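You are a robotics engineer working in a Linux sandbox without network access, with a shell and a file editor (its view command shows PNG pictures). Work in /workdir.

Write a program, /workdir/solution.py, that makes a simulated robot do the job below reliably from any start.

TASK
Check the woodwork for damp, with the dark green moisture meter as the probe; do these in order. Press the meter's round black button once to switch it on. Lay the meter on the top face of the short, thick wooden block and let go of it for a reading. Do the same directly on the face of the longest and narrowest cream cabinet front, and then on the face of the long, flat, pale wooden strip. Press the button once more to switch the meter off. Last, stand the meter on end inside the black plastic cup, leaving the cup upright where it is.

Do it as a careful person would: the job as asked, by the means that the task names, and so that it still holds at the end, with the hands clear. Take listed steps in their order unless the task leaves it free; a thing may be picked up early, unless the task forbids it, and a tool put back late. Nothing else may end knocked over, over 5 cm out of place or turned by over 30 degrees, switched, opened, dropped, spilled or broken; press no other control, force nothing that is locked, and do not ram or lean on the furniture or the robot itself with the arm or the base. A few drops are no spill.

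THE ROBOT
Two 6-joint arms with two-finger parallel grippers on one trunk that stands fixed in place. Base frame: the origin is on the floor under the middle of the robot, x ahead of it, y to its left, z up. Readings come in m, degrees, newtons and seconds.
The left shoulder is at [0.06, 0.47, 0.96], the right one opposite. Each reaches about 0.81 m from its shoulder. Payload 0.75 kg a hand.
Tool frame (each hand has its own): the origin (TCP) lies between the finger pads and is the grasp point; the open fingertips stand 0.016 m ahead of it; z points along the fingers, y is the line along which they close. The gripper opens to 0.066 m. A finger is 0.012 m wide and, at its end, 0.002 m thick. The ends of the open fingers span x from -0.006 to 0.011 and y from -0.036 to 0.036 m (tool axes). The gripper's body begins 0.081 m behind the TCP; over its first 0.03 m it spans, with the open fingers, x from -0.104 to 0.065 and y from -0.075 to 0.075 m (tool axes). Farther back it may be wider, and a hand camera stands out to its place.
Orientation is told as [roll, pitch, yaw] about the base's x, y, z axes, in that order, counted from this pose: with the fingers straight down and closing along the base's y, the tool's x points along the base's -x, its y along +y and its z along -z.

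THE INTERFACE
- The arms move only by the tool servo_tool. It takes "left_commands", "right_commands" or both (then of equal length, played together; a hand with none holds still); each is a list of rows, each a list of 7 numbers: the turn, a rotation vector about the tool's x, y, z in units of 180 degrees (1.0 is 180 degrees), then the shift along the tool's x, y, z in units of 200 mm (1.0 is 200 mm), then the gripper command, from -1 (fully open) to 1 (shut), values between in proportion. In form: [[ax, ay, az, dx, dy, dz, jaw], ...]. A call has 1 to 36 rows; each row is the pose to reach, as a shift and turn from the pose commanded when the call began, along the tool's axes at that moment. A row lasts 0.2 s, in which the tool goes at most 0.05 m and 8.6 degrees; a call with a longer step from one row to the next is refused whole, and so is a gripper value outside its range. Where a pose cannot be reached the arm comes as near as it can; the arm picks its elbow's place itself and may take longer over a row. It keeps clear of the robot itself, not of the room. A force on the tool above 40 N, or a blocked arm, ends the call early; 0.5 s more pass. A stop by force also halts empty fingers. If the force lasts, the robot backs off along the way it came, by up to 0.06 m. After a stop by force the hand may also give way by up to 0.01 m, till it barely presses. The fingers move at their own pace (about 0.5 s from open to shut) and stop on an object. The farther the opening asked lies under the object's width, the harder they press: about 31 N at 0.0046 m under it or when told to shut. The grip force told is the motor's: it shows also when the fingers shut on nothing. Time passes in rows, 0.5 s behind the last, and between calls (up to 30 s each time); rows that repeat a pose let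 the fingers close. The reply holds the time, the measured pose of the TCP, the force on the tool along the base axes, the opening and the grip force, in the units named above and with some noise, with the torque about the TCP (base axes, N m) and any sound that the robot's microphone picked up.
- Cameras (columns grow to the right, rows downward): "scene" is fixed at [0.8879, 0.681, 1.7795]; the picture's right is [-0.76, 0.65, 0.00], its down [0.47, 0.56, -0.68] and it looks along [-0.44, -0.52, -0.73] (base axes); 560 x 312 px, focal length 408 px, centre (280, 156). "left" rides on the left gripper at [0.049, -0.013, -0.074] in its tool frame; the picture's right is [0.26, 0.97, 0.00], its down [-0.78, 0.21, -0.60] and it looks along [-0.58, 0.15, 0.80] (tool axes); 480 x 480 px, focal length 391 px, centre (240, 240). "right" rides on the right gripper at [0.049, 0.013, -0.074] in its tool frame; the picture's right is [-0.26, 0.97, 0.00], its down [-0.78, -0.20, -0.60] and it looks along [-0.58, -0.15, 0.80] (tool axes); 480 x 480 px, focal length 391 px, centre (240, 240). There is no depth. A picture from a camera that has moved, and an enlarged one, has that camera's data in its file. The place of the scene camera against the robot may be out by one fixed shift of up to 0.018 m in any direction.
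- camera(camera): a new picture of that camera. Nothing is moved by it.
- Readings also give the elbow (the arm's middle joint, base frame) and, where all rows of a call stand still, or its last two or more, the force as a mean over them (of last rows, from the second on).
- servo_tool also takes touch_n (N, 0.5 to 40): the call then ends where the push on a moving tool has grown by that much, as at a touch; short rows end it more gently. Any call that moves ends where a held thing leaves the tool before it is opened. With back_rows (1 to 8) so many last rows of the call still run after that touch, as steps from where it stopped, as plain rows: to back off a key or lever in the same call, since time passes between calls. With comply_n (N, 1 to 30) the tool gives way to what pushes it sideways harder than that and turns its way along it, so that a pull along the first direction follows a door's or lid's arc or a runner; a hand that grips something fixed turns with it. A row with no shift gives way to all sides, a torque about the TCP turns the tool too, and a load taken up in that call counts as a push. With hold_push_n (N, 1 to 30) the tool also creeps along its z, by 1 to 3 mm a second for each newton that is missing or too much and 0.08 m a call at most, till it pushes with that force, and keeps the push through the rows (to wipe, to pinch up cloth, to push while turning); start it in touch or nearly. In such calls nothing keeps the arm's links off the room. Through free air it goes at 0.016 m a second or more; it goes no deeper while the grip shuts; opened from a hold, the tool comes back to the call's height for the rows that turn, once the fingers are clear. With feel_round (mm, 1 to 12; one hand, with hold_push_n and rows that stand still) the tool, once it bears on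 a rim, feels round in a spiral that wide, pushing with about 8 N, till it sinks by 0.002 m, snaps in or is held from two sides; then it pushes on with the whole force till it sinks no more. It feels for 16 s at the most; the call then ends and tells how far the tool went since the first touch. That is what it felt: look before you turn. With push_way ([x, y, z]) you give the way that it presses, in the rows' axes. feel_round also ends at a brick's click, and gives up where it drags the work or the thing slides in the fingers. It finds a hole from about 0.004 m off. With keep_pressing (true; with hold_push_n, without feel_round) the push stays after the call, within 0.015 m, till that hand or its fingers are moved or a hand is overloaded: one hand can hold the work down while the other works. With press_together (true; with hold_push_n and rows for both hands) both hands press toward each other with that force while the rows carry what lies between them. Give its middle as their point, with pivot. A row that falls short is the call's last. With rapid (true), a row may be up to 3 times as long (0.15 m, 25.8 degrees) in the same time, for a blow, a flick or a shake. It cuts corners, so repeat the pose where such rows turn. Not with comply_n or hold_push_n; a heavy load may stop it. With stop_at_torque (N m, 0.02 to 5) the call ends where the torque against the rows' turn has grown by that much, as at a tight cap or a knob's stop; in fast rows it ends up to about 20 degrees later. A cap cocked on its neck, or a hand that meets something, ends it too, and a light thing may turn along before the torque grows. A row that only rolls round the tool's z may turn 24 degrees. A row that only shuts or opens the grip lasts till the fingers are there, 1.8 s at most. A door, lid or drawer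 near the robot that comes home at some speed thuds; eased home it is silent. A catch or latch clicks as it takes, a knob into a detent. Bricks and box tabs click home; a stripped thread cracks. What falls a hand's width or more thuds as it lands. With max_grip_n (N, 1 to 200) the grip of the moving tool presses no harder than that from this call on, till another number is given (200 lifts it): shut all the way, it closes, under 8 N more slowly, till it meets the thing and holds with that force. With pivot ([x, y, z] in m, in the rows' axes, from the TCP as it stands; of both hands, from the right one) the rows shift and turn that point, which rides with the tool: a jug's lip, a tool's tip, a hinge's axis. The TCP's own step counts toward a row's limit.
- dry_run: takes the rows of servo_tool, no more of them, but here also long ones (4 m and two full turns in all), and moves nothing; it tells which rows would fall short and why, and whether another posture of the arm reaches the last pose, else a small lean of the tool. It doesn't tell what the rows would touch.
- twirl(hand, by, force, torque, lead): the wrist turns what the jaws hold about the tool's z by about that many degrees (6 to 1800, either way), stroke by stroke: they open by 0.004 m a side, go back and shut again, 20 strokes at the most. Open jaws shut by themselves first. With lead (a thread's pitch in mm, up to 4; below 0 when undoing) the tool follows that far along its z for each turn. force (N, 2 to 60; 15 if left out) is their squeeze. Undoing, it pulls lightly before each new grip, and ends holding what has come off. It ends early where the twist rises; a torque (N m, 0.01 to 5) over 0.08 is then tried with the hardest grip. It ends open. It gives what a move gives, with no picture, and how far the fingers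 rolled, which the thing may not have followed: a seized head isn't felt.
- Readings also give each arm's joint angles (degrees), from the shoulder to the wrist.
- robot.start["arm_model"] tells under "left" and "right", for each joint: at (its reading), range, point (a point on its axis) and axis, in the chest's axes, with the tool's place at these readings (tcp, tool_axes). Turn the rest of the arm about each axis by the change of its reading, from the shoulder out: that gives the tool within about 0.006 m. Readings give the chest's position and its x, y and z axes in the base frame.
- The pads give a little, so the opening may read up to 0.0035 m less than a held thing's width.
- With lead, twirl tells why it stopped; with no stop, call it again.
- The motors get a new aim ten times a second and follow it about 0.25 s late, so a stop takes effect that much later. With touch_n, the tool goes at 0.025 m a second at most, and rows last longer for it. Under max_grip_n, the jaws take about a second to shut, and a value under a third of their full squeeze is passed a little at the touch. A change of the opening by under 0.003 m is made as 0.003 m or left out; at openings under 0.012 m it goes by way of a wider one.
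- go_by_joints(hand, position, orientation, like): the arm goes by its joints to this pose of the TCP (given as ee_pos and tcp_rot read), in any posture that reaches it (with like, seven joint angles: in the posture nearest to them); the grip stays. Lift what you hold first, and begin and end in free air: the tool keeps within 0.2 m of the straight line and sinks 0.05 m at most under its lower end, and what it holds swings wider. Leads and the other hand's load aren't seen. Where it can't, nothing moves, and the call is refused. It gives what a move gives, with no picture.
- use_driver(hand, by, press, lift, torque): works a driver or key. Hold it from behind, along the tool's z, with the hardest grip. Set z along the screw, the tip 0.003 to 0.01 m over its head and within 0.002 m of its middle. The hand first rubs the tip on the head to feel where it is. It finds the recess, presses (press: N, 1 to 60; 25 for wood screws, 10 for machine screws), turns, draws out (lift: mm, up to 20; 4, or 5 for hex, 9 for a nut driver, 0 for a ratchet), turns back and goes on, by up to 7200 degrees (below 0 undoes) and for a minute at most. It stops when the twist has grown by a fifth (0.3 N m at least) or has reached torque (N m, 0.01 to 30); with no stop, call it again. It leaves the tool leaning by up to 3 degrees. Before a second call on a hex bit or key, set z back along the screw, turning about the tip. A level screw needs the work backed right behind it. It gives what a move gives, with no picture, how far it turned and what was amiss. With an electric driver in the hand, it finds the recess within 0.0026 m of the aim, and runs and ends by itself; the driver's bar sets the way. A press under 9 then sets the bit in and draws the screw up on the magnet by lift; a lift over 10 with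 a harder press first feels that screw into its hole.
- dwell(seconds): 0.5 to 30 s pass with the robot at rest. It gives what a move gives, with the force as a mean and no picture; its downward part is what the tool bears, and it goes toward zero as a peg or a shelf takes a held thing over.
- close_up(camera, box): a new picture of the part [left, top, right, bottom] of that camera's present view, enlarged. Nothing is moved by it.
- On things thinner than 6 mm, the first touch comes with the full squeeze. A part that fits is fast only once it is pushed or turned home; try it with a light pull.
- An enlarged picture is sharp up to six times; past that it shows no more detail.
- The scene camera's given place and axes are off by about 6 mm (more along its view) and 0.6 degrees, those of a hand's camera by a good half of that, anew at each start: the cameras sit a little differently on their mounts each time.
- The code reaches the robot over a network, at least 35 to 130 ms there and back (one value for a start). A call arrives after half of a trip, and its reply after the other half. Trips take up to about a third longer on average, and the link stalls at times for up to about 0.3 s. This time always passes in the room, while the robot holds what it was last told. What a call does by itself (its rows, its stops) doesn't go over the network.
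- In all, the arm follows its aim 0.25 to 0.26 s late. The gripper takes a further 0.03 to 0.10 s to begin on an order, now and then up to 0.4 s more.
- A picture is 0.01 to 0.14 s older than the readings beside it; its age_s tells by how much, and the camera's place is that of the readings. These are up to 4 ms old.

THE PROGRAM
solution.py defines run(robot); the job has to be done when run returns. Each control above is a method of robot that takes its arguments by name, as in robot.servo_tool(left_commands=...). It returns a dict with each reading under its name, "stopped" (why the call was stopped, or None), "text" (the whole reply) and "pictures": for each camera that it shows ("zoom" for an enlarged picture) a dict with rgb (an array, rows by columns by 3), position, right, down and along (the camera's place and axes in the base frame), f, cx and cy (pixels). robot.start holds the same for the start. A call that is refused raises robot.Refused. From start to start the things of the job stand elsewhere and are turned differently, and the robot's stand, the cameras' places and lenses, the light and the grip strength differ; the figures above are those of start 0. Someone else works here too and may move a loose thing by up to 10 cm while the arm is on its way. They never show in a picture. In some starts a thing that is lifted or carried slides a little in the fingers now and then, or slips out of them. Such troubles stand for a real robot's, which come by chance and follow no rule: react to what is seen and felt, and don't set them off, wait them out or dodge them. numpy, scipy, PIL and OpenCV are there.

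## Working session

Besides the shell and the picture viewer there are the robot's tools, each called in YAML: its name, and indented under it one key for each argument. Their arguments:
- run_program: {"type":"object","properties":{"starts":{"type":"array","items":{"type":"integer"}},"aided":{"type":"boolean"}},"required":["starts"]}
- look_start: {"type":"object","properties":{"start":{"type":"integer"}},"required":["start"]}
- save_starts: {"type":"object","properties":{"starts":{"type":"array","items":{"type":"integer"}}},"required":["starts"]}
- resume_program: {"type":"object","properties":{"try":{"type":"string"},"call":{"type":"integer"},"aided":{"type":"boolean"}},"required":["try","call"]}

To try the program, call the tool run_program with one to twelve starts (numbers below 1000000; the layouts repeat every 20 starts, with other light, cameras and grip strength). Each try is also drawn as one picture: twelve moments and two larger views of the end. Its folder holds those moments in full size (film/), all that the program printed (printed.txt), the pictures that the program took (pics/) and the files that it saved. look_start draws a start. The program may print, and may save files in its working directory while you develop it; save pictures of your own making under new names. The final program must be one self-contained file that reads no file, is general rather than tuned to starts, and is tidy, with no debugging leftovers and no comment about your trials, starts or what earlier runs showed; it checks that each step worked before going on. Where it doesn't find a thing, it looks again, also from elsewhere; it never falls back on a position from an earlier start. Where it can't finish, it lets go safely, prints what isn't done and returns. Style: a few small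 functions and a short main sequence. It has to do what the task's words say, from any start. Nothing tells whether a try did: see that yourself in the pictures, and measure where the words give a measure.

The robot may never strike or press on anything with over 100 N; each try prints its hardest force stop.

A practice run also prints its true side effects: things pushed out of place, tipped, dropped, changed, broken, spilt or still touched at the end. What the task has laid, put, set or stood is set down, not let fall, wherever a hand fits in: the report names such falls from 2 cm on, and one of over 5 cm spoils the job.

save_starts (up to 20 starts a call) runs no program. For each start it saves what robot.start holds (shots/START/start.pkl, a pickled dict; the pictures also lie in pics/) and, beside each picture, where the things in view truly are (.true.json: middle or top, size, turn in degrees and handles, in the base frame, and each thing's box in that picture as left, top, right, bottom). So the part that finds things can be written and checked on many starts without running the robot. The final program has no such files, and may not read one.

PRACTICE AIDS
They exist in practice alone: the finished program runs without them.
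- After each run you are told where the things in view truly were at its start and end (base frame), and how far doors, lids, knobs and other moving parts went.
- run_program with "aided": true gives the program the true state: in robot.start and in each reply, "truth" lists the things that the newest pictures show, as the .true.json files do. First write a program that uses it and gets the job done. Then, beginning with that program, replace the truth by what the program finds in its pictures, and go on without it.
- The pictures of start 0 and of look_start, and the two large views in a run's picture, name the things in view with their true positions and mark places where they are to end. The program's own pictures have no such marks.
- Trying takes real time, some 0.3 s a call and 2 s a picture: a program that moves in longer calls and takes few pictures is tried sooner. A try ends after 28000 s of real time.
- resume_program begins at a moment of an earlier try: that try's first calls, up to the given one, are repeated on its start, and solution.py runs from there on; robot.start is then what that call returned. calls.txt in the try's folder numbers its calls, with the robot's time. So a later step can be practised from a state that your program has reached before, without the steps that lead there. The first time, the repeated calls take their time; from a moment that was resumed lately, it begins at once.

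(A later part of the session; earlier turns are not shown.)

```bash
cd /workdir && cat dev/src.py | sed -n 1,480p
```

```text
"""Check the woodwork for damp with the moisture meter, then stand the meter in the cup.

Poses are 4x4 matrices in the base frame, lengths are in metres. A thing's origin is the middle
of its underside and its x axis runs along its length (the meter's toward the button end).
"""
import itertools

import cv2
import numpy as np
from numpy.linalg import inv, norm
from scipy.optimize import least_squares
from scipy.spatial import cKDTree
from scipy.spatial.transform import Rotation

X, Y, Z = np.eye(3)


class Mishap(Exception):
    """A step did not go as planned."""


# ---------------------------------------------------------------- geometry

def turn(axis, degrees):
    return Rotation.from_rotvec(np.radians(degrees) * axis).as_matrix()


def frame(position=0.0, rotation=np.eye(3)):
    pose = np.eye(4)
    pose[:3, :3], pose[:3, 3] = rotation, position
    return pose


def screw(change):
    return frame(change[:3], Rotation.from_rotvec(change[3:]).as_matrix())


def hinge(point, axis, degrees):
    return frame(point, turn(axis, degrees)) @ frame(-point)


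def apply(pose, points):
    return points @ pose[:3, :3].T + pose[:3, 3]


def raised(pose, height):
    return frame(height * Z) @ pose


def backed(pose, distance):
    return pose @ frame(-distance * Z)


def gap(pose, other):
    return norm(pose[:3, 3] - other[:3, 3])


def attitude(heading, lean):
    """Fingers down and leaning toward the heading, the camera behind them."""
    return turn(Z, heading) @ turn(Y, 180 - lean)


def ramp(value, low, high):
    return np.clip((value - low) / (high - low), 0, 1)


def slab(length, width, z, radius=0.0, x=0.0):
    """A level loop round a rectangle with rounded corners."""
    angles = np.radians(np.arange(4)[:, None] * 90 + np.linspace(0, 90, 7))
    corners = np.array([[1, 1], [-1, 1], [-1, -1], [1, -1]]) * [length / 2 - radius, width / 2 - radius]
    loop = (corners[:, None] + radius * np.dstack([np.cos(angles), np.sin(angles)])).reshape(-1, 2)
    return np.c_[loop + [x, 0], np.full(len(loop), z)]


def disc(radius, z, x=0.0):
    return slab(2 * radius, 2 * radius, z, radius, x)


def box(low, high, step):
    """Points that fill a box."""
    spans = [np.linspace(a, b, int(np.ceil((b - a) / step)) + 1) for a, b in zip(low, high)]
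    return np.stack(np.meshgrid(*spans), axis=-1).reshape(-1, 3)


def grid(middle, radius, step, z):
    span = np.arange(-round(radius / step), round(radius / step) + 1) * step
    return np.stack(np.broadcast_arrays(middle[0] + span, middle[1] + span[:, None], z), axis=-1)


def resample(loop, count):
    loop = np.vstack([loop, loop[:1]])
    arc = np.r_[0, np.cumsum(norm(np.diff(loop, axis=0), axis=1) + 1e-9)]
    return np.transpose([np.interp((np.arange(count) + 0.5) / count * arc[-1], arc, column) for column in loop.T])


def settle(misses, start, spread, scale):
    """Least squares that shrugs off outliers and keeps the unknowns within their usual spread."""
    def costs(values):
        miss = misses(values) / scale
        return np.r_[np.sign(miss) * np.sqrt(np.log1p(miss**2)), 2 * values / spread]
    return least_squares(costs, start, x_scale=spread, ftol=1e-4).x


# ---------------------------------------------------------------- shapes of the robot and the things

UPPER_ARM, FOREARM, WRIST, LONGEST_SPAN = 0.3059, 0.30, 0.20, 0.597
TIP = np.array([0.004, 0, 0.014])
MIRROR = np.array([[1, -1, 1], [1, 1, 1]])
FINGER_OUTLINE = np.array([[0.018, 0.046, -0.02], [0.0096, 0.0337, 0.016], [-0.0007, 0.0334, 0.016], [-0.011, 0.0357, -0.02]])
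FINGER_HULL = np.vstack([FINGER_OUTLINE, box((-0.023, 0.037, -0.06), (0.027, 0.061, -0.06), 1)])
FINGER = np.vstack([box((-wide, 0.033, z), (max(wide, 0.011), outer, z), 0.012) for z, wide, outer in [
    (0.016, 0.003, 0.036), (0.005, 0.009, 0.042), (-0.006, 0.014, 0.047), (-0.017, 0.018, 0.053),
    (-0.028, 0.021, 0.058), (-0.039, 0.024, 0.06), (-0.05, 0.027, 0.061), (-0.061, 0.027, 0.061)]])
GRIPPER = np.vstack([FINGER, FINGER * MIRROR[0], box((-0.022, -0.075, -0.097), (0.022, 0.075, -0.072), 0.015),
                     box((0.045, -0.026, -0.092), (0.066, 0.026, -0.07), 0.015),
                     box((-0.107, -0.024, -0.135), (-0.045, 0.024, -0.092), 0.025)])

WORK_AREA, WORK_RADIUS = np.array([0.5, 0, 0.85]), 0.45
BUTTON, DISPLAY, LABEL = np.array([[0.0148, 0, 0.035], [-0.0297, 0, 0.0268], [0.0502, 0, 0.0268]])


class Thing:
    """A convex body with a colour, and where it was last seen.

    Its marks are convex shapes on it, each with a shade: 1 if lighter than the rest, -1 if darker, else 0.
    """

    def __init__(self, name, colour, body, marks=()):
        self.name, self.colour, self.body, self.marks = name, colour, np.vstack(body), list(marks)
        self.length, self.height = np.ptp(self.body[:, 0]), self.body[:, 2].max()
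        self.pose = frame(WORK_AREA)

    def hull(self, pose=None):
        return apply(self.pose if pose is None else pose, np.vstack([self.body] + [shape for shape, _ in self.marks]))

    def top(self):
        """Points that cover its top face."""
        rim = self.body[self.body[:, 2] == self.height]
        return apply(self.pose, np.vstack([resample(rim * [k, k, 1], int(600 * self.length)) for k in (0.3, 0.65, 1)]))


def things():
    rounding = [(0.0063 * (1 - np.cos(angle)), 0.013 + side * (0.0067 + 0.0063 * np.sin(angle)))
                for angle in np.radians([0, 30, 60, 90]) for side in (-1, 1)]
    button = np.vstack([disc(0.0107, 0), disc(0.0107, -0.0085)]) + BUTTON
    return (Thing("meter", "green", [slab(0.12 - 2 * inset, 0.055 - 2 * inset, z, 0.01 - inset) for inset, z in rounding],
                  [(button, -1), (slab(0.0224, 0.0448, 0) + DISPLAY, 1), (slab(0.0103, 0.0413, 0) + LABEL, 0)]),
            Thing("block", "wood", [slab(0.12, 0.05, 0), slab(0.12, 0.05, 0.038)]),
            Thing("strip", "wood", [slab(0.28, 0.066, 0.006), slab(0.28, 0.066, 0.019)]),
            Thing("cup", "black", [disc(0.033, 0.002), disc(0.0417, 0.095)], [(disc(0.0415, 0.095), 0)]),
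            Thing("cabinet front", None, [slab(0.775, 0.24, 0.019)], [(slab(0.645, 0.11, 0.019), 0)]))


# ---------------------------------------------------------------- seeing

def camera_pose(picture):
    return frame(picture["position"], np.transpose([picture[axis] for axis in ("right", "down", "along")]))


def sample(image, pixels):
    return cv2.remap(image, (pixels - 0.5).astype("f4"), None, cv2.INTER_LINEAR)


class Shot:
    """A picture, its camera's pose, its colours (balanced on the pale bench) and which pixels count."""

    def __init__(self, picture, pose, hidden=(), cast=None):
        self.pose, self.focal, self.centre = pose, picture["f"], np.array([picture["cx"], picture["cy"]])
        self.grey = cv2.cvtColor(picture["rgb"], cv2.COLOR_RGB2GRAY)
        self.image = cv2.GaussianBlur(picture["rgb"].astype("f4"), (0, 0), 1.0)
        self.seen = np.ones(self.grey.shape, "f4")
        self.hide(hidden)
        tone = np.log(self.image + 6)
        pale = (tone.sum(axis=2) >= np.percentile(tone.sum(axis=2), 65)) & (picture["rgb"].max(axis=2) < 250)
        white = np.median(tone[pale], axis=0)
        self.cast = white - white[1] if cast is None else cast
        red, green, blue = np.moveaxis(tone - white[1] - self.cast, 2, 0)
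        self.colours = {"green": ramp(green - np.maximum(red, blue + 0.03), 0, 0.08) * ramp(green, 0, -0.3),
                        "wood": ramp(red - blue, 0.2, 0.4) * ramp(green, -1.4, -1.0),
                        "brown": ramp(red - green, 0.07, 0.14),
                        "black": ramp(np.maximum(red, green), -0.9, -1.3)}

    def project(self, points):
        local = apply(inv(self.pose), points)
        return self.centre + self.focal * local[..., :2] / np.maximum(local[..., 2:], 0.005)

    def hide(self, bodies):
        for body in bodies:
            hull = cv2.convexHull(self.project(body).astype("i4"))
            cv2.polylines(cv2.fillConvexPoly(self.seen, hull, 0), [hull], True, 0, len(self.seen) // 40)
        return self


def search(shots, thing, middle, radius, in_sight=0.8, step=0.004):
    """The level pose near the middle at which the thing's outline best encloses its colour, and how well."""
    level, size = middle[2] + thing.height / 2, thing.length / 2 + 0.01 + thing.height
    plane, half = grid(middle, radius + size, step, level), int(size / step) + 4
    poses = [frame(middle, turn(Z, yaw)) for yaw in range(0, 180, 6)]
    sums = np.zeros((4, len(poses), *plane.shape[:2]), "f4")
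    for shot in shots:
        pixels, eye = shot.project(plane), shot.pose[:3, 3]
        seen, colour = sample(shot.seen, pixels), sample(shot.colours[thing.colour] * shot.seen, pixels)
        for i, pose in enumerate(poses):
            rays = apply(pose, thing.body) - eye
            shadow = (eye + rays * (level - eye[2]) / rays[:, 2:] - middle)[:, :2] / step + half
            inside = cv2.fillConvexPoly(np.zeros((2 * half + 1,) * 2, "f4"), cv2.convexHull(shadow.round().astype("i4")), 1)
            around = cv2.dilate(inside, np.ones((9, 9))) - inside
            for k, (image, kernel) in enumerate(itertools.product((colour, seen), (inside, around))):
                sums[k, i] += cv2.filter2D(image, -1, kernel / max(kernel.sum(), 1), borderType=cv2.BORDER_CONSTANT)
    score = sums[0] / np.maximum(sums[2], in_sight) - 1.5 * (sums[1] + 0.03) / (sums[3] + 0.06)
    score[:, norm(plane[..., :2] - middle[:2], axis=2) > radius] = -1
    i, row, column = np.unravel_index(score.argmax(), score.shape)
    return frame([*plane[row, column, :2], middle[2]], poses[i][:3, :3]), score.max()


def search_lines(shots, thing, middle, radius, step=0.004):
    """The level pose near the middle at which the thing's outline and marks best lie along edges of the pictures."""
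    half = int(norm(thing.body, axis=1).max() / step) + 2
    plane = grid(middle, radius + half * step, step, middle[2] + thing.height)
    views, grain = 1, 0  # directions are complex numbers with the angle doubled, so that opposite ones are alike
    for shot in shots:
        pixels = shot.project(plane)
        along_y, along_x = np.gradient(np.log(sample(shot.image, pixels) + 6), axis=(0, 1))
        slope, seen = ((along_x + 1j * along_y)**2).sum(axis=2), cv2.erode(sample(shot.seen, pixels), np.ones((5, 5)))
        views, grain = views + seen, grain + seen * np.exp(1j * np.angle(slope)) * np.minimum(np.abs(slope)**0.5, 0.1)
    grain = cv2.GaussianBlur(np.dstack([grain.real / views, grain.imag / views]).astype("f4"), (0, 0), 0.8)
    found = []
    for yaw in range(180):
        lines = np.zeros((2 * half + 1, 2 * half + 1, 2), "f4")
        for loop in (thing.body, thing.marks[0][0]):
            x, y, _ = turn(Z, yaw) @ resample(loop, 1000).T / step + half + 0.5
            across = -np.exp(2j * np.angle(np.gradient(x + 1j * y)))
            lines[y.astype(int), x.astype(int)] = np.c_[across.real, across.imag]
        score = cv2.matchTemplate(grain, lines / np.abs(lines).any(axis=2).sum(), cv2.TM_CCORR)
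        row, column = np.unravel_index(score.argmax(), score.shape)
        found.append((score.max(), frame([*plane[row + half, column + half, :2], middle[2]], turn(Z, yaw))))
        note_score(score, plane[half:-half, half:-half], yaw)
    return max(found, key=lambda pair: pair[0])[1]


def edges(shot, thing, pose, reach):
    """Points on the outlines of the thing and its marks, with the picture's edge next to each: place, normal, strength."""
    loops, shades = [], []
    for shape, shade in [(thing.body, 0)] + thing.marks:
        outline = shape[cv2.convexHull(shot.project(apply(pose, shape)).astype("f4"), returnPoints=False)[:, 0]]
        fine = resample(outline, int(np.ptp(outline, axis=0).sum() * 1200) + 60)
        arc = np.cumsum(norm(np.diff(shot.project(apply(pose, fine)), axis=0), axis=1))
        loops.append(fine[np.unique(arc // np.clip(arc[-1] / 20, 1, 6), return_index=True)[1]])
        shades += [[shade]] * len(loops[-1])
    points, ahead = np.vstack(loops), np.vstack([np.roll(loop, -1, axis=0) for loop in loops])
    pixels = shot.project(apply(pose, points))
    along = shot.project(apply(pose, ahead)) - pixels
    along /= norm(along, axis=1, keepdims=True) + 1e-9
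    inward, offsets = along[:, ::-1] * [-1, 1], np.arange(-reach - 1, reach + 1.1, 0.5)
    lines = pixels[:, None] + offsets[:, None] * inward[:, None]
    change = 2 * np.gradient(sum(sample(shot.image, lines + side * along[:, None]) for side in (-2, 0, 2)) / 3, axis=1)
    slope = norm(change, axis=2) * (change.sum(axis=2) * shades >= 0)
    before, here, after = slope[:, :-2], slope[:, 1:-1], slope[:, 2:]
    peak = here * (here >= before) * (here >= after) * (here > 1)
    best = np.arange(len(points)), (peak * np.exp(-2 * (offsets[1:-1] / reach)**2)).argmax(axis=1)
    fraction = (before - after)[best] / (4 * (before - 2 * here + after)[best] - 1e-6)
    offset = np.where(peak[best] > 0, offsets[1:-1][best[1]] + np.clip(fraction, -0.25, 0.25), 10 * reach)
    seen = sample(shot.seen, lines).min(axis=1) > 0.99
    return points[seen], (pixels + offset[:, None] * inward)[seen], inward[seen], ramp(peak[best], 1, 3.5)[seen]


# How far a pose may be off its guess: along, and about, the thing's own axes.
SAME_LEVEL = (0.02, 0.02, 0.0003, 1e-5, 1e-5, 0.2)
ANY_LEVEL = (0.02, 0.02, 0.02, 1e-5, 1e-5, 0.2)
TILTED = (0.02, 0.02, 0.02, 0.2, 0.2, 0.2)
PINCHED = (0.01, 0.002, 0.005, 0.02, 0.15, 0.02)


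def fit(shots, thing, guesses, spread):
    """The best of the guesses once refined on the pictures' edges, and the share of its lines that have an edge."""
    results = []
    for guess in guesses:
        change = np.zeros(6)
        zoom = np.mean([shot.focal / norm(shot.pose[:3, 3] - apply(guess, thing.height * Z)) for shot in shots])
        for reach in np.maximum(np.array([0.009, 0.005, 0.002, 0.001]) * zoom, 2):
            found = [edges(shot, thing, guess @ screw(change), reach) for shot in shots]

            def misses(change):
                pose = guess @ screw(change)
                return np.concatenate([((shot.project(apply(pose, points)) - pixels) * normals).sum(axis=1)
                                       for shot, (points, pixels, normals, _) in zip(shots, found)])
            change = settle(misses, change, np.array(spread), reach / 3)
        strengths = np.concatenate([strength for *_, strength in found])
        results.append((guess @ screw(change), strengths[np.abs(misses(change)) < 0.75 * reach].sum() / max(len(strengths), 60)))
    return max(results, key=lambda result: result[1])


def recognise(shots, thing, radius):
    """Look for the thing round its last pose; if the pictures show it, bring that pose up to date."""
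    for rises, spread, enough in (([0], SAME_LEVEL, 0.66), (np.arange(-0.04, 0.05, 0.02), ANY_LEVEL, 0.5)):
        found = [search(shots, thing, thing.pose[:3, 3] + rise * Z, radius) for rise in rises]
        best = max(score for _, score in found)
        guesses = [pose @ frame(0, turn(Z, yaw)) for pose, score in found if score > max(0.75 * best, 0.15) for yaw in (0, 180)]
        note("rec", thing.name, np.round([s for _, s in found], 2))
        if guesses and track(shots, thing, guesses, spread, enough):
            return True
    return False


def track(shots, thing, guesses, spread, enough):
    """Fit the thing and, if the pictures show it, bring its pose up to date. Only a plain tilt is believed."""
    pose, quality = fit(shots, thing, guesses, spread)
    if spread is TILTED and pose[2, 2] > 0.99:
        level = frame(pose[:3, 3], turn(Z, np.degrees(np.arctan2(pose[1, 0], pose[0, 0]))))
        pose, quality = fit(shots, thing, [level], ANY_LEVEL)
    note_pose(thing, pose, quality)
    if quality > enough:
        thing.pose = pose
    return quality > enough


def display_lit(shot, meter):
    """Whether dark figures stand on the meter's display."""
    pixels = shot.project(apply(meter.pose, box((-0.007, -0.017, 0), (0.007, 0.017, 0), 0.0005) + DISPLAY))[None]
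    dark, light = np.percentile(sample(shot.grey, pixels), (4, 60))
    note("display", round(dark / light, 2))
    return dark < 0.75 * light


def clutter(shots, middle, step=0.004):
    """Tops of the other things that stand about: where all views show bare wood or fine detail."""
    space = np.array([grid(middle, 0.34, step, middle[2] + rise) for rise in np.arange(0, 0.088, step)])
    views = votes = 0
    for shot in shots:
        pixels = shot.project(space.reshape(-1, *space.shape[2:]))
        corners = cv2.cornerMinEigenVal(np.log(shot.image.mean(axis=2) + 15), 13)
        busy = np.maximum(ramp(np.sqrt(np.abs(corners)), 0.014, 0.028), shot.colours["brown"])
        views, votes = views + sample(shot.seen, pixels), votes + sample(busy * shot.seen, pixels)
    filled = (votes > np.maximum(views - 0.8, 2.2)).reshape(space.shape[:3])
    height = cv2.medianBlur(filled.sum(axis=0).astype("f4"), 3) * step
    return (space[0] + height[..., None] * Z)[height > 0.034]


def fingertips(lens, shots):
    """Where the fingertips show: theirs are the only edges that stay put from view to view."""
    still = np.median([np.hypot(*np.gradient(shot.image.mean(axis=2))) for shot in shots], axis=0)
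    still = cv2.GaussianBlur(np.minimum(still, 8), (0, 0), 1.5)
    shifts = np.mgrid[-30:31, -30:31].reshape(2, -1).T
    for side in MIRROR:
        corners = lens.project(FINGER_OUTLINE * side)
        outline = np.vstack([np.linspace(corners[i], corners[i] + share * (corners[j] - corners[i]), 20)
                             for i, j, share in ((1, 0, 0.4), (1, 2, 1), (2, 3, 0.4))])
        yield corners[1] + shifts[sample(still, outline + shifts[:, None]).sum(axis=1).argmax()]


def matches(shots):
    """For each two views, the rays (in camera axes) to details that both show."""
    sift, features = cv2.SIFT_create(contrastThreshold=0.01), {}
    for i, shot in enumerate(shots):
        keys, looks = sift.detectAndCompute(shot.grey, cv2.erode(shot.seen, np.ones((21, 21))).astype("u1"))
        if len(keys) > 1:
            rays = np.c_[(cv2.KeyPoint_convert(keys) + 0.25 - shot.centre) / shot.focal, np.ones(len(keys))]
            features[i] = rays / norm(rays, axis=1, keepdims=True), np.sqrt(looks / looks.sum(axis=1, keepdims=True))
    for (i, (rays, looks)), (j, (other_rays, other_looks)) in itertools.combinations(features.items(), 2):
        best = [a for a, b in cv2.BFMatcher().knnMatch(looks, other_looks, k=2) if a.distance < 0.8 * b.distance]
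        yield i, j, rays[[match.queryIdx for match in best]], other_rays[[match.trainIdx for match in best]]


# ---------------------------------------------------------------- an arm with its gripper and camera

class Hand:
    def __init__(self, robot, side):
        self.robot, self.side, self.reply, self.jaw = robot, side, robot.start, -1.0
        self.model = robot.start["arm_model"][side]
        self.chest = np.array(robot.start["chest position"])
        self.shoulder = self.chest + self.model["point"][1]
        self.errors = np.zeros(9)  # of the six joint readings and of the camera's aim, in radians
        self.mount = inv(self.pose()) @ camera_pose(robot.start["pictures"][side])
        self.cast = None
        self.home = frame(self.shoulder + [0.19, 0, 0.19], attitude(0, 0))

    def reading(self, reply):
        tilt = Rotation.from_euler("xyz", reply[self.side + "_tcp_rot"], degrees=True).as_matrix()
        return frame(reply[self.side + "_ee_pos"], tilt @ turn(Y, 180))

    def pose(self, reply=None):
        """The tool's pose as read, corrected for the errors of the joint readings."""
        reply, read, true = reply or self.reply, frame(self.chest), frame(self.chest)
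        for joint, error in zip((0, 1, 3, 4, 5, 6), self.errors):
            point, axis = np.array(self.model["point"][joint]), np.array(self.model["axis"][joint])
            angle = reply[self.side + "_joint angles"][joint] - self.model["at"][joint]
            read, true = read @ hinge(point, axis, angle), true @ hinge(point, axis, angle + np.degrees(error))
        return true @ inv(read) @ self.reading(reply)

    def eye(self, reply):
        return self.pose(reply) @ screw(np.r_[TIP, self.errors[6:]]) @ frame(-TIP) @ self.mount

    def photograph(self):
        self.reply = {**self.robot.dwell(seconds=0.5), **self.robot.camera(camera=self.side)}
        return self.reply

    def shot(self, reply=None):
        reply = reply or self.photograph()
        finger = FINGER_HULL - Y * (0.033 - reply[self.side + "_gripper_width"] / 2)
        fingers = [apply(self.pose(reply), finger * side) for side in MIRROR]
        return Shot(reply["pictures"][self.side], self.eye(reply), fingers, self.cast)

    def calibrate(self, replies):
        """Find the camera's mount from the fingertips, and the joints' errors from views that have to agree."""
        shots, lens = [self.shot(reply) for reply in replies], Shot(replies[0]["pictures"][self.side], self.mount)
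        self.cast = np.median([shot.cast for shot in shots], axis=0)
        tips, pairs = list(fingertips(lens, shots)), list(matches(shots))
        shift = settle(lambda change: (lens.project(apply(screw(change), FINGER_OUTLINE[1] * MIRROR)) - tips).ravel() / 10,
                       np.zeros(6), np.repeat([0.1, 0.15], 3), 1)
        self.mount = inv(screw(shift)) @ self.mount
        linked = np.eye(9)  # the wrist's errors turn the tool far more than they shift it
        linked[(0, 1, 2), (3, 4, 4)] = -0.37, 0.1, -0.25

        def misses(values):
            self.errors = linked @ values
            eyes, found = [self.eye(reply) for reply in replies], []
            for i, j, rays, other_rays in pairs:
                base, rays, other_rays = (eyes[i] - eyes[j])[:3, 3], rays @ eyes[i][:3, :3].T, other_rays @ eyes[j][:3, :3].T
                planes = np.cross(base, rays), np.cross(base, other_rays)
                found.append(lens.focal * (planes[0] * other_rays).sum(axis=1) / norm(np.hstack(planes), axis=1))
            return np.concatenate(found)
        values = np.zeros(9)
        for scale in (12, 6, 3, 1.5):
            values = settle(misses, values, np.repeat([0.002, 0.06, 0.004], 3), scale)
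        note("cal", self.side, int((np.abs(misses(values)) < 1).sum()), (linked @ values * 1000).round())
        self.errors = linked @ values

    def posture(self, pose):
        """The wrist's distance from the shoulder, and its three joint angles, at this pose of the tool."""
        wrist = backed(pose, WRIST)[:3, 3] - self.shoulder
        span = norm(wrist)
        bend = np.arccos(min(1, (span**2 + FOREARM**2 - UPPER_ARM**2) / (2 * span * FOREARM)))
        forearm = Rotation.from_euler("yz", [bend - np.arcsin(wrist[2] / span), np.arctan2(wrist[1], wrist[0])])
        m = forearm.as_matrix().T @ pose[:3, :3]
        return span, *np.degrees([np.arctan2(m[1, 2], -m[2, 2]), np.arccos(np.clip(m[0, 2], -1, 1)), np.arctan2(m[0, 1], -m[0, 0])])

    def slack(self, pose):
        """How far a pose lies within the arm's reach; a degree counts as a millimetre."""
        span, roll, pitch, spin = self.posture(pose)
        degrees = min(95 - abs(roll), 124 - pitch, pitch - 20, 165 - abs(spin), -100 * pose[2, 2] - 40)
        return min(LONGEST_SPAN - span, span - 0.3, degrees / 1000)

    def within_reach(self, pose):
        wrist = backed(pose, WRIST)[:3, 3] - self.shoulder
        room = np.sqrt(max(LONGEST_SPAN**2 - wrist[2]**2, 0.01))
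        return frame(-wrist * [1, 1, 0] * max(0, 1 - room / norm(wrist[:2]))) @ pose

    def way(self, start, goal, pace):
        """Poses on a straight line from start to goal, with the wrist's last joint turning evenly."""
        axis = np.cross(start[:3, 2], goal[:3, 2])
        axis, swing = axis / max(norm(axis), 1e-9), np.degrees(np.arctan2(norm(axis), start[:3, 2] @ goal[:3, 2]))
        spins = [self.posture(self.within_reach(pose))[3] for pose in (start, goal)]

        def between(share):
            pose = self.within_reach(frame((start + share * (goal - start))[:3, 3], turn(axis, share * swing) @ start[:3, :3]))
            return pose @ frame(0, turn(Z, np.interp(share, (0, 1), spins) - self.posture(pose)[3]))
        trial = np.array([between(share) for share in np.linspace(0, 1, 13)])
        steps = inv(trial[:-1]) @ trial[1:]
        turns = np.degrees(Rotation.from_matrix(steps[:, :3, :3]).magnitude())
        count = int(12 * max(norm(steps[:, :3, 3], axis=1).max() / pace, turns.max() / min(7.5, 250 * pace))) + 1
        return [between(row / count) for row in range(1, count + 1)]

    def servo(self, rows):
        self.reply = self.robot.servo_tool(**{self.side + "_commands": [[*row, self.jaw] for row in rows]})

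    def move(self, goal, pace):
        """One move toward the goal. With the arm stretched out, friction alone can stop it, which is no mishap."""
        start, held = self.pose(), self.holds()
        way = np.array(self.way(start, goal, pace)[:36])
        turns = Rotation.from_matrix(start[:3, :3].T @ way[:, :3, :3]).as_rotvec()
        shifts = (way - start)[:, :3, 3] @ self.reading(self.reply)[:3, :3]
        self.servo(np.c_[turns / np.pi, shifts / 0.2].tolist())
        if held and not self.holds():
            raise Mishap("the meter slipped from the fingers")
        if self.reply["stopped"] and self.posture(start)[0] < 0.57 and self.posture(goal)[0] < 0.57:
            raise Mishap("the arm was stopped on its way")

    def miss(self, goal):
        """How far the tool is off a pose; being too high counts least."""
        pose, goal = self.pose(), self.within_reach(goal)
```

```bash
cd /workdir && cat dev/src.py | sed -n 481,1000p
```

```text
        off, angle = (pose - goal)[:3, 3], Rotation.from_matrix(pose[:3, :3].T @ goal[:3, :3]).magnitude()
        return max(norm(off[:2]), -off[2] / 1.5, off[2] / 4, angle / 10)

    def go(self, goal, tolerance, pace=0.03):
        """The soft joints fall short, so move again until the readings are at the goal."""
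        for _ in range(6):
            if self.miss(goal) < tolerance:
                return
            self.move(goal, pace)
        if self.miss(goal) > tolerance + 0.006:
            raise Mishap("the hand does not get to its place")

    def sink(self, goal, beyond):
        """Step down to the goal and a little beyond, or until the tool bears on something; tells its offset from the goal.

        The joints are soft, so a step that the tool does not follow adds only a few newtons.
        """
        above, owed = (self.pose() - goal)[2, 3], 0
        while above > -beyond and owed < 0.06:
            step = 0.012 if above > 0.012 else 0.005
            self.move(raised(goal, above - step) if above > 0.012 else raised(self.pose(), -step), 0.004)
            sunk = above - (self.pose() - goal)[2, 3]
            above, owed = above - sunk, owed + step - sunk
            if sunk < 0.002 and self.reply[self.side + "_force"][2] > 11:
                break
        note("sink", round(owed * 1000), ((self.pose() - goal)[:3, 3] * 1000).round(1), self.reply[self.side + "_force"])
        return (self.pose() - goal)[:3, 3]

    def tap(self, depth):
        """Down and up again, briskly: a button that is eased through its switching point can switch twice."""
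        down = -self.reading(self.reply)[2, :3]
        depths = [*np.arange(0.01, depth, 0.01), depth, depth, depth - 0.048, depth - 0.09]
        self.servo([[0, 0, 0, *down * row / 0.2] for row in depths])

    def grip(self, shut):
        self.jaw = 1.0 if shut else -1.0
        self.servo([[0.0] * 6] * 5)

    def holds(self):
        return self.jaw > 0 and self.reply[self.side + "_gripper_width"] > 0.045

    def vantages(self, thing, distance, tilts):
        """The poses within reach from which the camera looks down on the thing."""
        views = (frame(apply(thing.pose, thing.height / 2 * Z), turn(Z, azimuth) @ turn(Y, 180 - tilt) @ turn(Z, roll))
                 for tilt in tilts for azimuth in range(0, 360, 30) for roll in range(0, 360, 30))
        poses = [pose for pose in (backed(view, distance) @ inv(self.mount) for view in views) if self.slack(pose) > 0.014]
        if not poses:
            raise Mishap(f"the {thing.name} is out of reach")
        return poses

    def variety(self, poses, count):
        """Some of the poses, as unlike each other as can be."""
        traits = np.array([[*(pose @ self.mount)[:3, 2] * 200, *np.multiply(self.posture(pose)[1:], (0.7, 0.5, 0.7))] for pose in poses])
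        chosen = [traits[:, 2].argmin()]
        while len(chosen) < count:
            chosen.append(cKDTree(traits[chosen]).query(traits)[0].argmax())
        return sorted((poses[i] for i in chosen), key=lambda pose: self.posture(pose)[3])


# ---------------------------------------------------------------- the bench and what is done on it

STAND_OFF, HOVER = 0.09, 0.04
SLIDES = [frame(0.007 * steps * X) for steps in range(-4, 5)]
ROCKS = [hinge(0.013 * Z, axis, degrees) for axis, degrees in ((X, 0), (X, -12), (X, 12), (Y, -8), (Y, 8))]


def grips(offsets, leans):
    """(cost, tool pose in the meter's frame) for pinching the meter's sides, so far behind its middle."""
    return [(200 * abs(offset) + 0.03 * lean, frame(0, turn(Z, end)) @ frame([-offset, 0, 0.009], attitude(0, lean)) @ frame(-TIP))
            for offset in offsets for lean in leans for end in (0, 180)]


class Bench:
    def __init__(self, robot):
        self.robot, self.left, self.right = robot, Hand(robot, "left"), Hand(robot, "right")
        self.meter, self.block, self.strip, self.cup, self.front = things()
        self.clutter = np.zeros((0, 3))
        self.held = None  # the meter's pose in the frame of the tool that holds it

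    # finding things

    def overview(self):
        picture = self.robot.camera(camera="scene")["pictures"]["scene"]
        return Shot(picture, camera_pose(picture), [apply(hand.pose(), self.outline(hand)) for hand in (self.left, self.right)])

    def outline(self, hand):
        """Points of the gripper and of what it holds, in the tool's frame."""
        return np.vstack([GRIPPER, self.meter.hull(self.held)]) if hand.holds() else GRIPPER

    def spot(self, thing, shot):
        """Roughly place a thing anywhere in the work area, from the scene camera."""
        shot.hide([self.strip.hull()] if thing is self.block else [])
        thing.pose = search([shot], thing, WORK_AREA, WORK_RADIUS, step=0.005)[0]

    def locate(self, hand, thing):
        """Look at a thing from near by; failing that from farther off, and wherever the scene camera sees its like."""
        tried = []
        for attempt in range(4):
            if attempt > 1:
                self.travel(hand, hand.home)
                self.spot(thing, self.overview().hide(tried))
                tried.append(thing.hull())
            spin = hand.posture(hand.pose())[3]
            poses = hand.vantages(thing, 0.19 + thing.length / 2 + 0.08 * (attempt > 0), (8, 18, 28, 36, 45))
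            self.travel(hand, min(poses, key=lambda pose: (pose @ hand.mount)[2, 2] + abs(hand.posture(pose)[3] - spin) / 1000))
            shot = hand.shot().hide([] if thing is self.meter else [self.meter.hull()])
            if recognise([shot], thing, 0.13):
                return shot
        raise Mishap(f"the {thing.name} is not to be found")

    def views(self, hand, thing):
        """Calibrate a hand on views of a thing and its surroundings, and return them."""
        replies = []
        for pose in hand.variety(hand.vantages(thing, 0.38, (8, 18, 28, 36)), 7):
            hand.go(pose, 0.03)
            replies.append(hand.photograph())
        hand.calibrate(replies)
        return [hand.shot(reply) for reply in replies]

    def survey(self):
        for hand in (self.left, self.right):
            hand.go(hand.home, 0.03)
        overview, known = self.overview(), (self.meter, self.cup, self.strip, self.block)
        for thing in known:
            self.spot(thing, overview)
        self.front.pose = search_lines(overview, self.front, self.strip.pose[:3, 3] - 0.011 * Z, 0.25)
        on_strip = self.front.pose[:3, 3] - self.strip.pose[:3, 3]

        shots = self.views(self.left, self.strip)
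        if not recognise(shots, self.strip, 0.1):
            self.locate(self.left, self.strip)
        self.front.pose[:3, 3] = self.strip.pose[:3, 3] + on_strip
        self.front.pose, quality = fit(shots, self.front, [self.front.pose @ frame(0.008 * side * Y) for side in (0, -1, 1)], ANY_LEVEL)
        note_pose(self.front, self.front.pose, quality)
        if quality < 0.3:
            raise Mishap("the cabinet front is not to be found")
        self.left.go(self.left.home, 0.03)

        between = Thing("meter", None, [disc(0.01, 0.026)])
        between.pose = frame(0.6 * self.meter.pose[:3, 3] + 0.4 * self.block.pose[:3, 3])
        shots = self.views(self.right, between)
        for thing in (self.meter, self.block, self.cup):
            if not recognise(shots, thing, 0.13):
                self.locate(self.right, thing)
        middle = np.r_[between.pose[:2, 3], self.meter.pose[2, 3]]
        self.clutter = clutter([shot.hide(thing.hull() for thing in known) for shot in shots], middle)
        for thing in known:
            self.clutter = self.clutter[cKDTree(thing.top()[:, :2]).query(self.clutter[:, :2])[0] > 0.015]

    # choosing poses and ways

    def clearance(self, but=None):
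        """A function that tells how near some points come to what stands on the bench."""
        tops = np.vstack([self.clutter] + [thing.top() for thing in (self.block, self.strip, self.cup) if thing is not but])
        filled = np.vstack([tops - depth * Z for depth in np.arange(0, 0.1, 0.008)])
        tree = cKDTree(filled[filled[:, 2] > WORK_AREA[2] - 0.01])
        return lambda points: min(0.04, tree.query(points, distance_upper_bound=0.04)[0].min())

    @staticmethod
    def strain(hand, pose, clearance, load=np.zeros((0, 3)), rise=0.015):
        """The cost of working at a pose: it grows near obstacles and is endless out of reach."""
        slack = min(hand.slack(near) for near in (pose, raised(pose, rise), backed(pose, STAND_OFF)))
        if slack < 0:
            return np.inf
        room = clearance(np.vstack([load] + [apply(backed(pose, distance), GRIPPER) for distance in (0, 0.025, 0.05)]))
        return max(0, 20 - 1000 * room)**2 / 10 + max(0, 20 - 1000 * slack) / 4

    def entry(self, support):
        """From how far above its place the meter has to come straight down."""
        return 0.015 + (self.cup.height if support is self.cup else 0)

    def plan(self, hand, grips, support, places):
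        """The cheapest of the grips together with the cheapest of the places that go with it."""
        around, beside, best = self.clearance(), self.clearance(but=support), (np.inf, None, None)
        for cost, grip in grips:
            cost += 0 if hand.holds() else self.strain(hand, self.meter.pose @ grip, around)
            for extra, place in places:
                if cost + extra < best[0]:
                    strain = self.strain(hand, place @ grip, beside, apply(place, self.meter.body), self.entry(support))
                    strain += 2 * norm((place - self.meter.pose)[:3, 0])
                    best = min(best, (cost + extra + strain, grip, place), key=lambda plan: plan[0])
        if best[1] is None:
            raise Mishap(f"the meter or the {support.name} is out of reach")
        note("plan", hand.side, support.name, round(best[0], 1), "lean", round(np.degrees(np.arccos(-best[1][2, 2]))), "tip", apply(best[1], TIP).round(3), "posture", np.round(hand.posture(best[2] @ best[1]), 2))
        return best[1:]

    def travel(self, hand, goal):
        """Go up, across and down to the goal, no higher than it takes to clear what stands between."""
        start, clearance, body = hand.pose(), self.clearance(), self.outline(hand)
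        for height in np.arange(min(start[2, 3], goal[2, 3]), max(start[2, 3], goal[2, 3], 1.1) + 0.01, 0.01):
            ends = [raised(pose, max(0, height - pose[2, 3])) for pose in (start, goal)]
            swept = np.vstack([apply(pose, body) for pose in hand.way(*ends, 0.02)])
            if clearance(swept) > 0.03 and swept[:, 2].min() > WORK_AREA[2] + 0.035:
                break
        pace = 0.02 if hand.holds() else 0.03
        for pose, tolerance in zip((*ends, goal), (0.007, 0.012, 0.005 if hand.holds() else 0.012)):
            hand.go(pose, tolerance, pace)

    # handling the meter

    def confirm(self, shot):
        """Whether a look from close by shows the meter about where it is thought to lie."""
        expected = self.meter.pose
        guess = fit([shot], self.meter, [expected @ slide for slide in SLIDES], ANY_LEVEL)[0]
        return track([shot], self.meter, [guess @ rock for rock in ROCKS], TILTED, 0.62) and gap(self.meter.pose, expected) < 0.018

    def approach(self, hand, grip):
        """Stop short of a pose on the meter, and look whether the meter is still there."""
        self.travel(hand, backed(self.meter.pose @ grip, STAND_OFF))
        if not self.confirm(hand.shot()):
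            raise Mishap("the meter is not where it was")
        return self.meter.pose @ grip

    def take(self, hand, grip):
        goal = self.approach(hand, grip)
        hand.go(raised(goal, HOVER), 0.004, 0.01)
        if hand.sink(goal, -0.002)[2] > 0.01:
            raise Mishap("the fingers do not get down beside the meter")
        hand.grip(True)
        self.held = inv(hand.pose()) @ self.meter.pose
        self.held[1, 3] = 0
        if not hand.holds():
            raise Mishap("the fingers missed the meter")

    def check_hold(self, hand):
        """See how the meter sits in the fingers now; the farther it seems to have slid, the plainer that has to show."""
        shot, tool = hand.shot(), hand.pose()
        if not hand.holds():
            raise Mishap("the meter slipped from the fingers")
        expected = self.meter.hull(tool @ self.held)
        fits = [fit([shot], self.meter, [raised(tool, -sag) @ hinge(TIP, Y, tilt) @ self.held @ slide], PINCHED)
                for sag in (0, 0.007) for tilt in (0, -10, 10) for slide in SLIDES[1:-1]]
        pose, quality = max(fits, key=lambda found: found[1] - 10 * norm(self.meter.hull(found[0]) - expected, axis=1).mean())
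        note("hold", round(quality, 2), ((inv(tool @ self.held) @ pose)[:3, 3] * 1000).round(1), Rotation.from_matrix((inv(tool @ self.held) @ pose)[:3, :3]).as_rotvec(degrees=True).round(1))
        note_pose(self.meter, pose, quality)
        if quality > 0.55:
            self.held = inv(tool) @ pose
        return shot

    def set_down(self, hand, place):
        """Lower the meter until it bears, let go and draw back."""
        off = hand.sink(place @ inv(self.held), 0.003)
        if off[2] > 0.016 or norm(off[:2]) > 0.014:
            raise Mishap("the meter did not come to rest where it should")
        self.meter.pose = frame(off * [1, 1, 0]) @ place
        self.let_go(hand)

    @staticmethod
    def let_go(hand):
        """Rise before drawing back: the joints follow upward late, and the fingers would drag the support along."""
        hand.grip(False)
        pose = hand.pose()
        hand.go(raised(pose, 0.025), 0.008, 0.008)
        hand.go(backed(pose, STAND_OFF), 0.012, 0.01)

    def recover(self, hand):
        """After a mishap: put the meter back if it is still held, and get the open hand clear."""
        if hand.holds():
            try:
                self.travel(hand, raised(self.meter.pose @ inv(self.held), HOVER))
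                self.set_down(hand, self.meter.pose)
            except Mishap:
                if hand.holds():
                    hand.sink(raised(hand.pose(), -0.2), 0)
        elif hand.jaw > 0:
            self.meter.pose = frame([*hand.pose()[:2, 3], self.front.top()[0, 2]])
        hand.grip(False)
        hand.move(raised(hand.pose(), 0.06), 0.01)

    def park(self, hand):
        if hand.jaw > 0:
            self.recover(hand)
        self.travel(hand, hand.home)

    def carry(self, hand, support, places, grips):
        """Bring the meter over one of the places on a support, which may be moved meanwhile; returns that place."""
        self.locate(hand, self.meter)
        if support.colour:
            self.locate(hand, support)
            before = search([self.overview()], support, support.pose[:3, 3], 0.04, 0.3)[0]
        grip, place = self.plan(hand, grips, support, places())
        self.take(hand, grip)
        for _ in range(3):
            self.travel(hand, raised(place @ inv(self.held), self.entry(support) + 0.025))
            if support.colour != "wood":
                return place
            shot = self.overview()
            (_, stayed), (now, moved) = (search([shot], support, before[:3, 3], radius, 0.3) for radius in (0.009, 0.12))
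            note("watch", support.name, round(stayed, 2), round(moved, 2), ((now - before)[:2, 3] * 1000).round())
            if moved < max(stayed + 0.12, 0.35):
                return place
            support.pose, before = frame(support.pose[:3, 3] + (now - before)[:3, 3], now[:3, :3]), now
            place = self.plan(hand, [(0, inv(self.held))], support, places())[1]
        raise Mishap(f"the {support.name} does not stay put")

    # the steps

    def lit(self, hand):
        return display_lit(self.locate(hand, self.meter), self.meter)

    def switch(self, hand, on):
        """Press the button, unless the display shows that this is done already."""
        if self.lit(hand) == on:
            return
        around = self.clearance()
        presses = [(0.2 * lean, frame(BUTTON, attitude(heading, lean)) @ frame([-0.007, 0, -0.016]))
                   for lean in (0, 15, 30) for heading in range(0, 360, 30)]
        costs = [cost + self.strain(hand, self.meter.pose @ press, around) + abs(hand.posture(self.meter.pose @ press)[3]) / 100
                 for cost, press in presses]
        if min(costs) == np.inf:
            raise Mishap("the button is out of reach")
        goal = self.approach(hand, presses[np.argmin(costs)][1])
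        hand.grip(True)
        hand.go(raised(goal, HOVER), 0.004, 0.01)
        hand.tap(hand.sink(goal, -0.024)[2] + 0.016)
        hand.go(raised(goal, HOVER + 0.02), 0.012, 0.01)
        hand.grip(False)
        if self.lit(hand) != on:
            raise Mishap("the display did not change")

    def lay(self, hand, support, places):
        """Lay the meter on a support, leave it for a reading and see that it lies there."""
        place = self.carry(hand, support, places, grips((0, -0.012, 0.012, -0.024, 0.024, -0.036, 0.036), (0, 10, 20, 26, 32, 38, 45)))
        self.check_hold(hand)
        self.set_down(hand, place)
        self.robot.dwell(seconds=2)
        if not self.confirm(hand.shot()):
            self.locate(hand, self.meter)
        miss = (self.meter.pose - place)[:3, 3]
        note("laid", (miss * 1000).round(1))
        if norm(miss[:2]) > 0.02 or abs(miss[2]) > 0.012 or self.meter.pose[2, 2] < 0.99:
            raise Mishap(f"the meter does not lie well on the {support.name}")

    def cup_shows(self, shot, meter_pose):
        """Whether the cup's rim shows round the meter about where it is thought to be."""
        guesses = [frame(shift) @ self.cup.pose for shift in box((-0.008, -0.008, 0), (0.008, 0.008, 0), 0.008)]
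        return track([shot.hide([self.meter.hull(meter_pose)])], self.cup, guesses, SAME_LEVEL, 0.6)

    def cup_filled(self, shot):
        """Whether the meter's green shows in the mouth of the cup."""
        mouth = np.vstack([disc(radius, self.cup.height) for radius in (0.008, 0.016, 0.024)])
        note("green", sample(shot.colours["green"], shot.project(apply(self.cup.pose, mouth))[None]).mean())
        return sample(shot.colours["green"], shot.project(apply(self.cup.pose, mouth))[None]).mean() > 0.3

    def stow(self, hand):
        """Stand the meter in the cup, unless it is there already, and see that both stand."""
        if self.cup_filled(self.locate(hand, self.cup)):
            return
        self.carry(hand, self.cup, self.in_cup, grips((0.038,), (35, 40, 45)))
        shot, now = self.check_hold(hand), hand.pose() @ self.held
        if not self.cup_shows(shot, now):
            raise Mishap("the cup does not show under the meter")
        place = min((pose for _, pose in self.in_cup()), key=lambda pose: norm((pose - now)[:3, :3]))
        hand.go(raised(place @ inv(self.held), self.cup.height + 0.03), 0.004, 0.01)
        self.set_down(hand, place)
        shot = hand.shot()
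        if not (self.cup_shows(shot, self.meter.pose) and self.cup_filled(shot)):
            raise Mishap("the meter does not stand in the cup")

    # where the meter may go, as (cost, pose)

    def shared(self, pose):
        """A cost that is least where both hands reach."""
        return 100 * max(norm(pose[:3, 3] - hand.shoulder) for hand in (self.left, self.right)), pose

    def on_block(self):
        return [(130 * abs(x) + 4 * abs(np.sin(np.radians(yaw))), self.block.pose @ frame([x, 0, self.block.height], turn(Z, yaw)))
                for x in (0, -0.015, 0.015) for yaw in range(0, 360, 15)]

    def on_frame(self):
        return [self.shared(self.front.pose @ frame([x, y, self.front.height], turn(Z, yaw)))
                for x in np.arange(-0.3, 0.31, 0.02) for y in (-0.0875, 0.0875) for yaw in (0, 180)]

    def on_panel(self):
        return [(30 * abs(x), self.front.pose @ frame([x, 0, 0.011], turn(Z, yaw)))
                for x in np.arange(-0.24, 0.25, 0.02) for yaw in (0, 180)]

    def on_strip(self):
        return [self.shared(self.strip.pose @ frame([x, 0, self.strip.height], turn(Z, yaw)))
                for x in np.arange(-0.075, 0.08, 0.015) for yaw in (0, 180)]

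    def in_cup(self):
        middle = self.cup.pose[:3, 3] + (self.meter.length / 2 + 0.004) * Z
        return [(0, frame(middle, turn(Z, yaw) @ turn(Y, pitch)) @ frame(-self.meter.height / 2 * Z))
                for yaw in range(0, 360, 10) for pitch in (-90, 90)]


def persist(bench, hand, step, *arguments):
    """Try a step until it has worked; tells the last mishap if it never does."""
    trouble = None
    for _ in range(6):
        try:
            if trouble:
                bench.recover(hand)
            return step(*arguments)
        except (Mishap, bench.robot.Refused) as mishap:
            trouble = str(mishap)
            note("MISHAP", trouble)
    return trouble


def run(robot):
    bench = Bench(robot)
    left, right = bench.left, bench.right
    steps = [("finding the things", right, bench.survey),
             ("switching the meter on", right, bench.switch, right, True),
             ("the reading on the block", right, bench.lay, right, bench.block, bench.on_block),
             ("the reading on the cabinet front", right, bench.lay, right, bench.front, bench.on_frame),
             ("the reading on its panel", left, bench.lay, left, bench.front, bench.on_panel),
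             ("the reading on the strip", left, bench.lay, left, bench.strip, bench.on_strip),
             ("switching the meter off", right, bench.switch, right, False),
             ("standing the meter in the cup", right, bench.stow, right)]
    for number, (name, hand, *step) in enumerate(steps):
        note("==", name)
        trouble = persist(bench, hand, *step)
        if trouble or number + 1 == len(steps) or steps[number + 1][1] is not hand:
            persist(bench, hand, bench.park, hand)
        if trouble:
            print(f"Stopped: {trouble}. Not done: {', '.join(left_over[0] for left_over in steps[number:])}.")
            return
```

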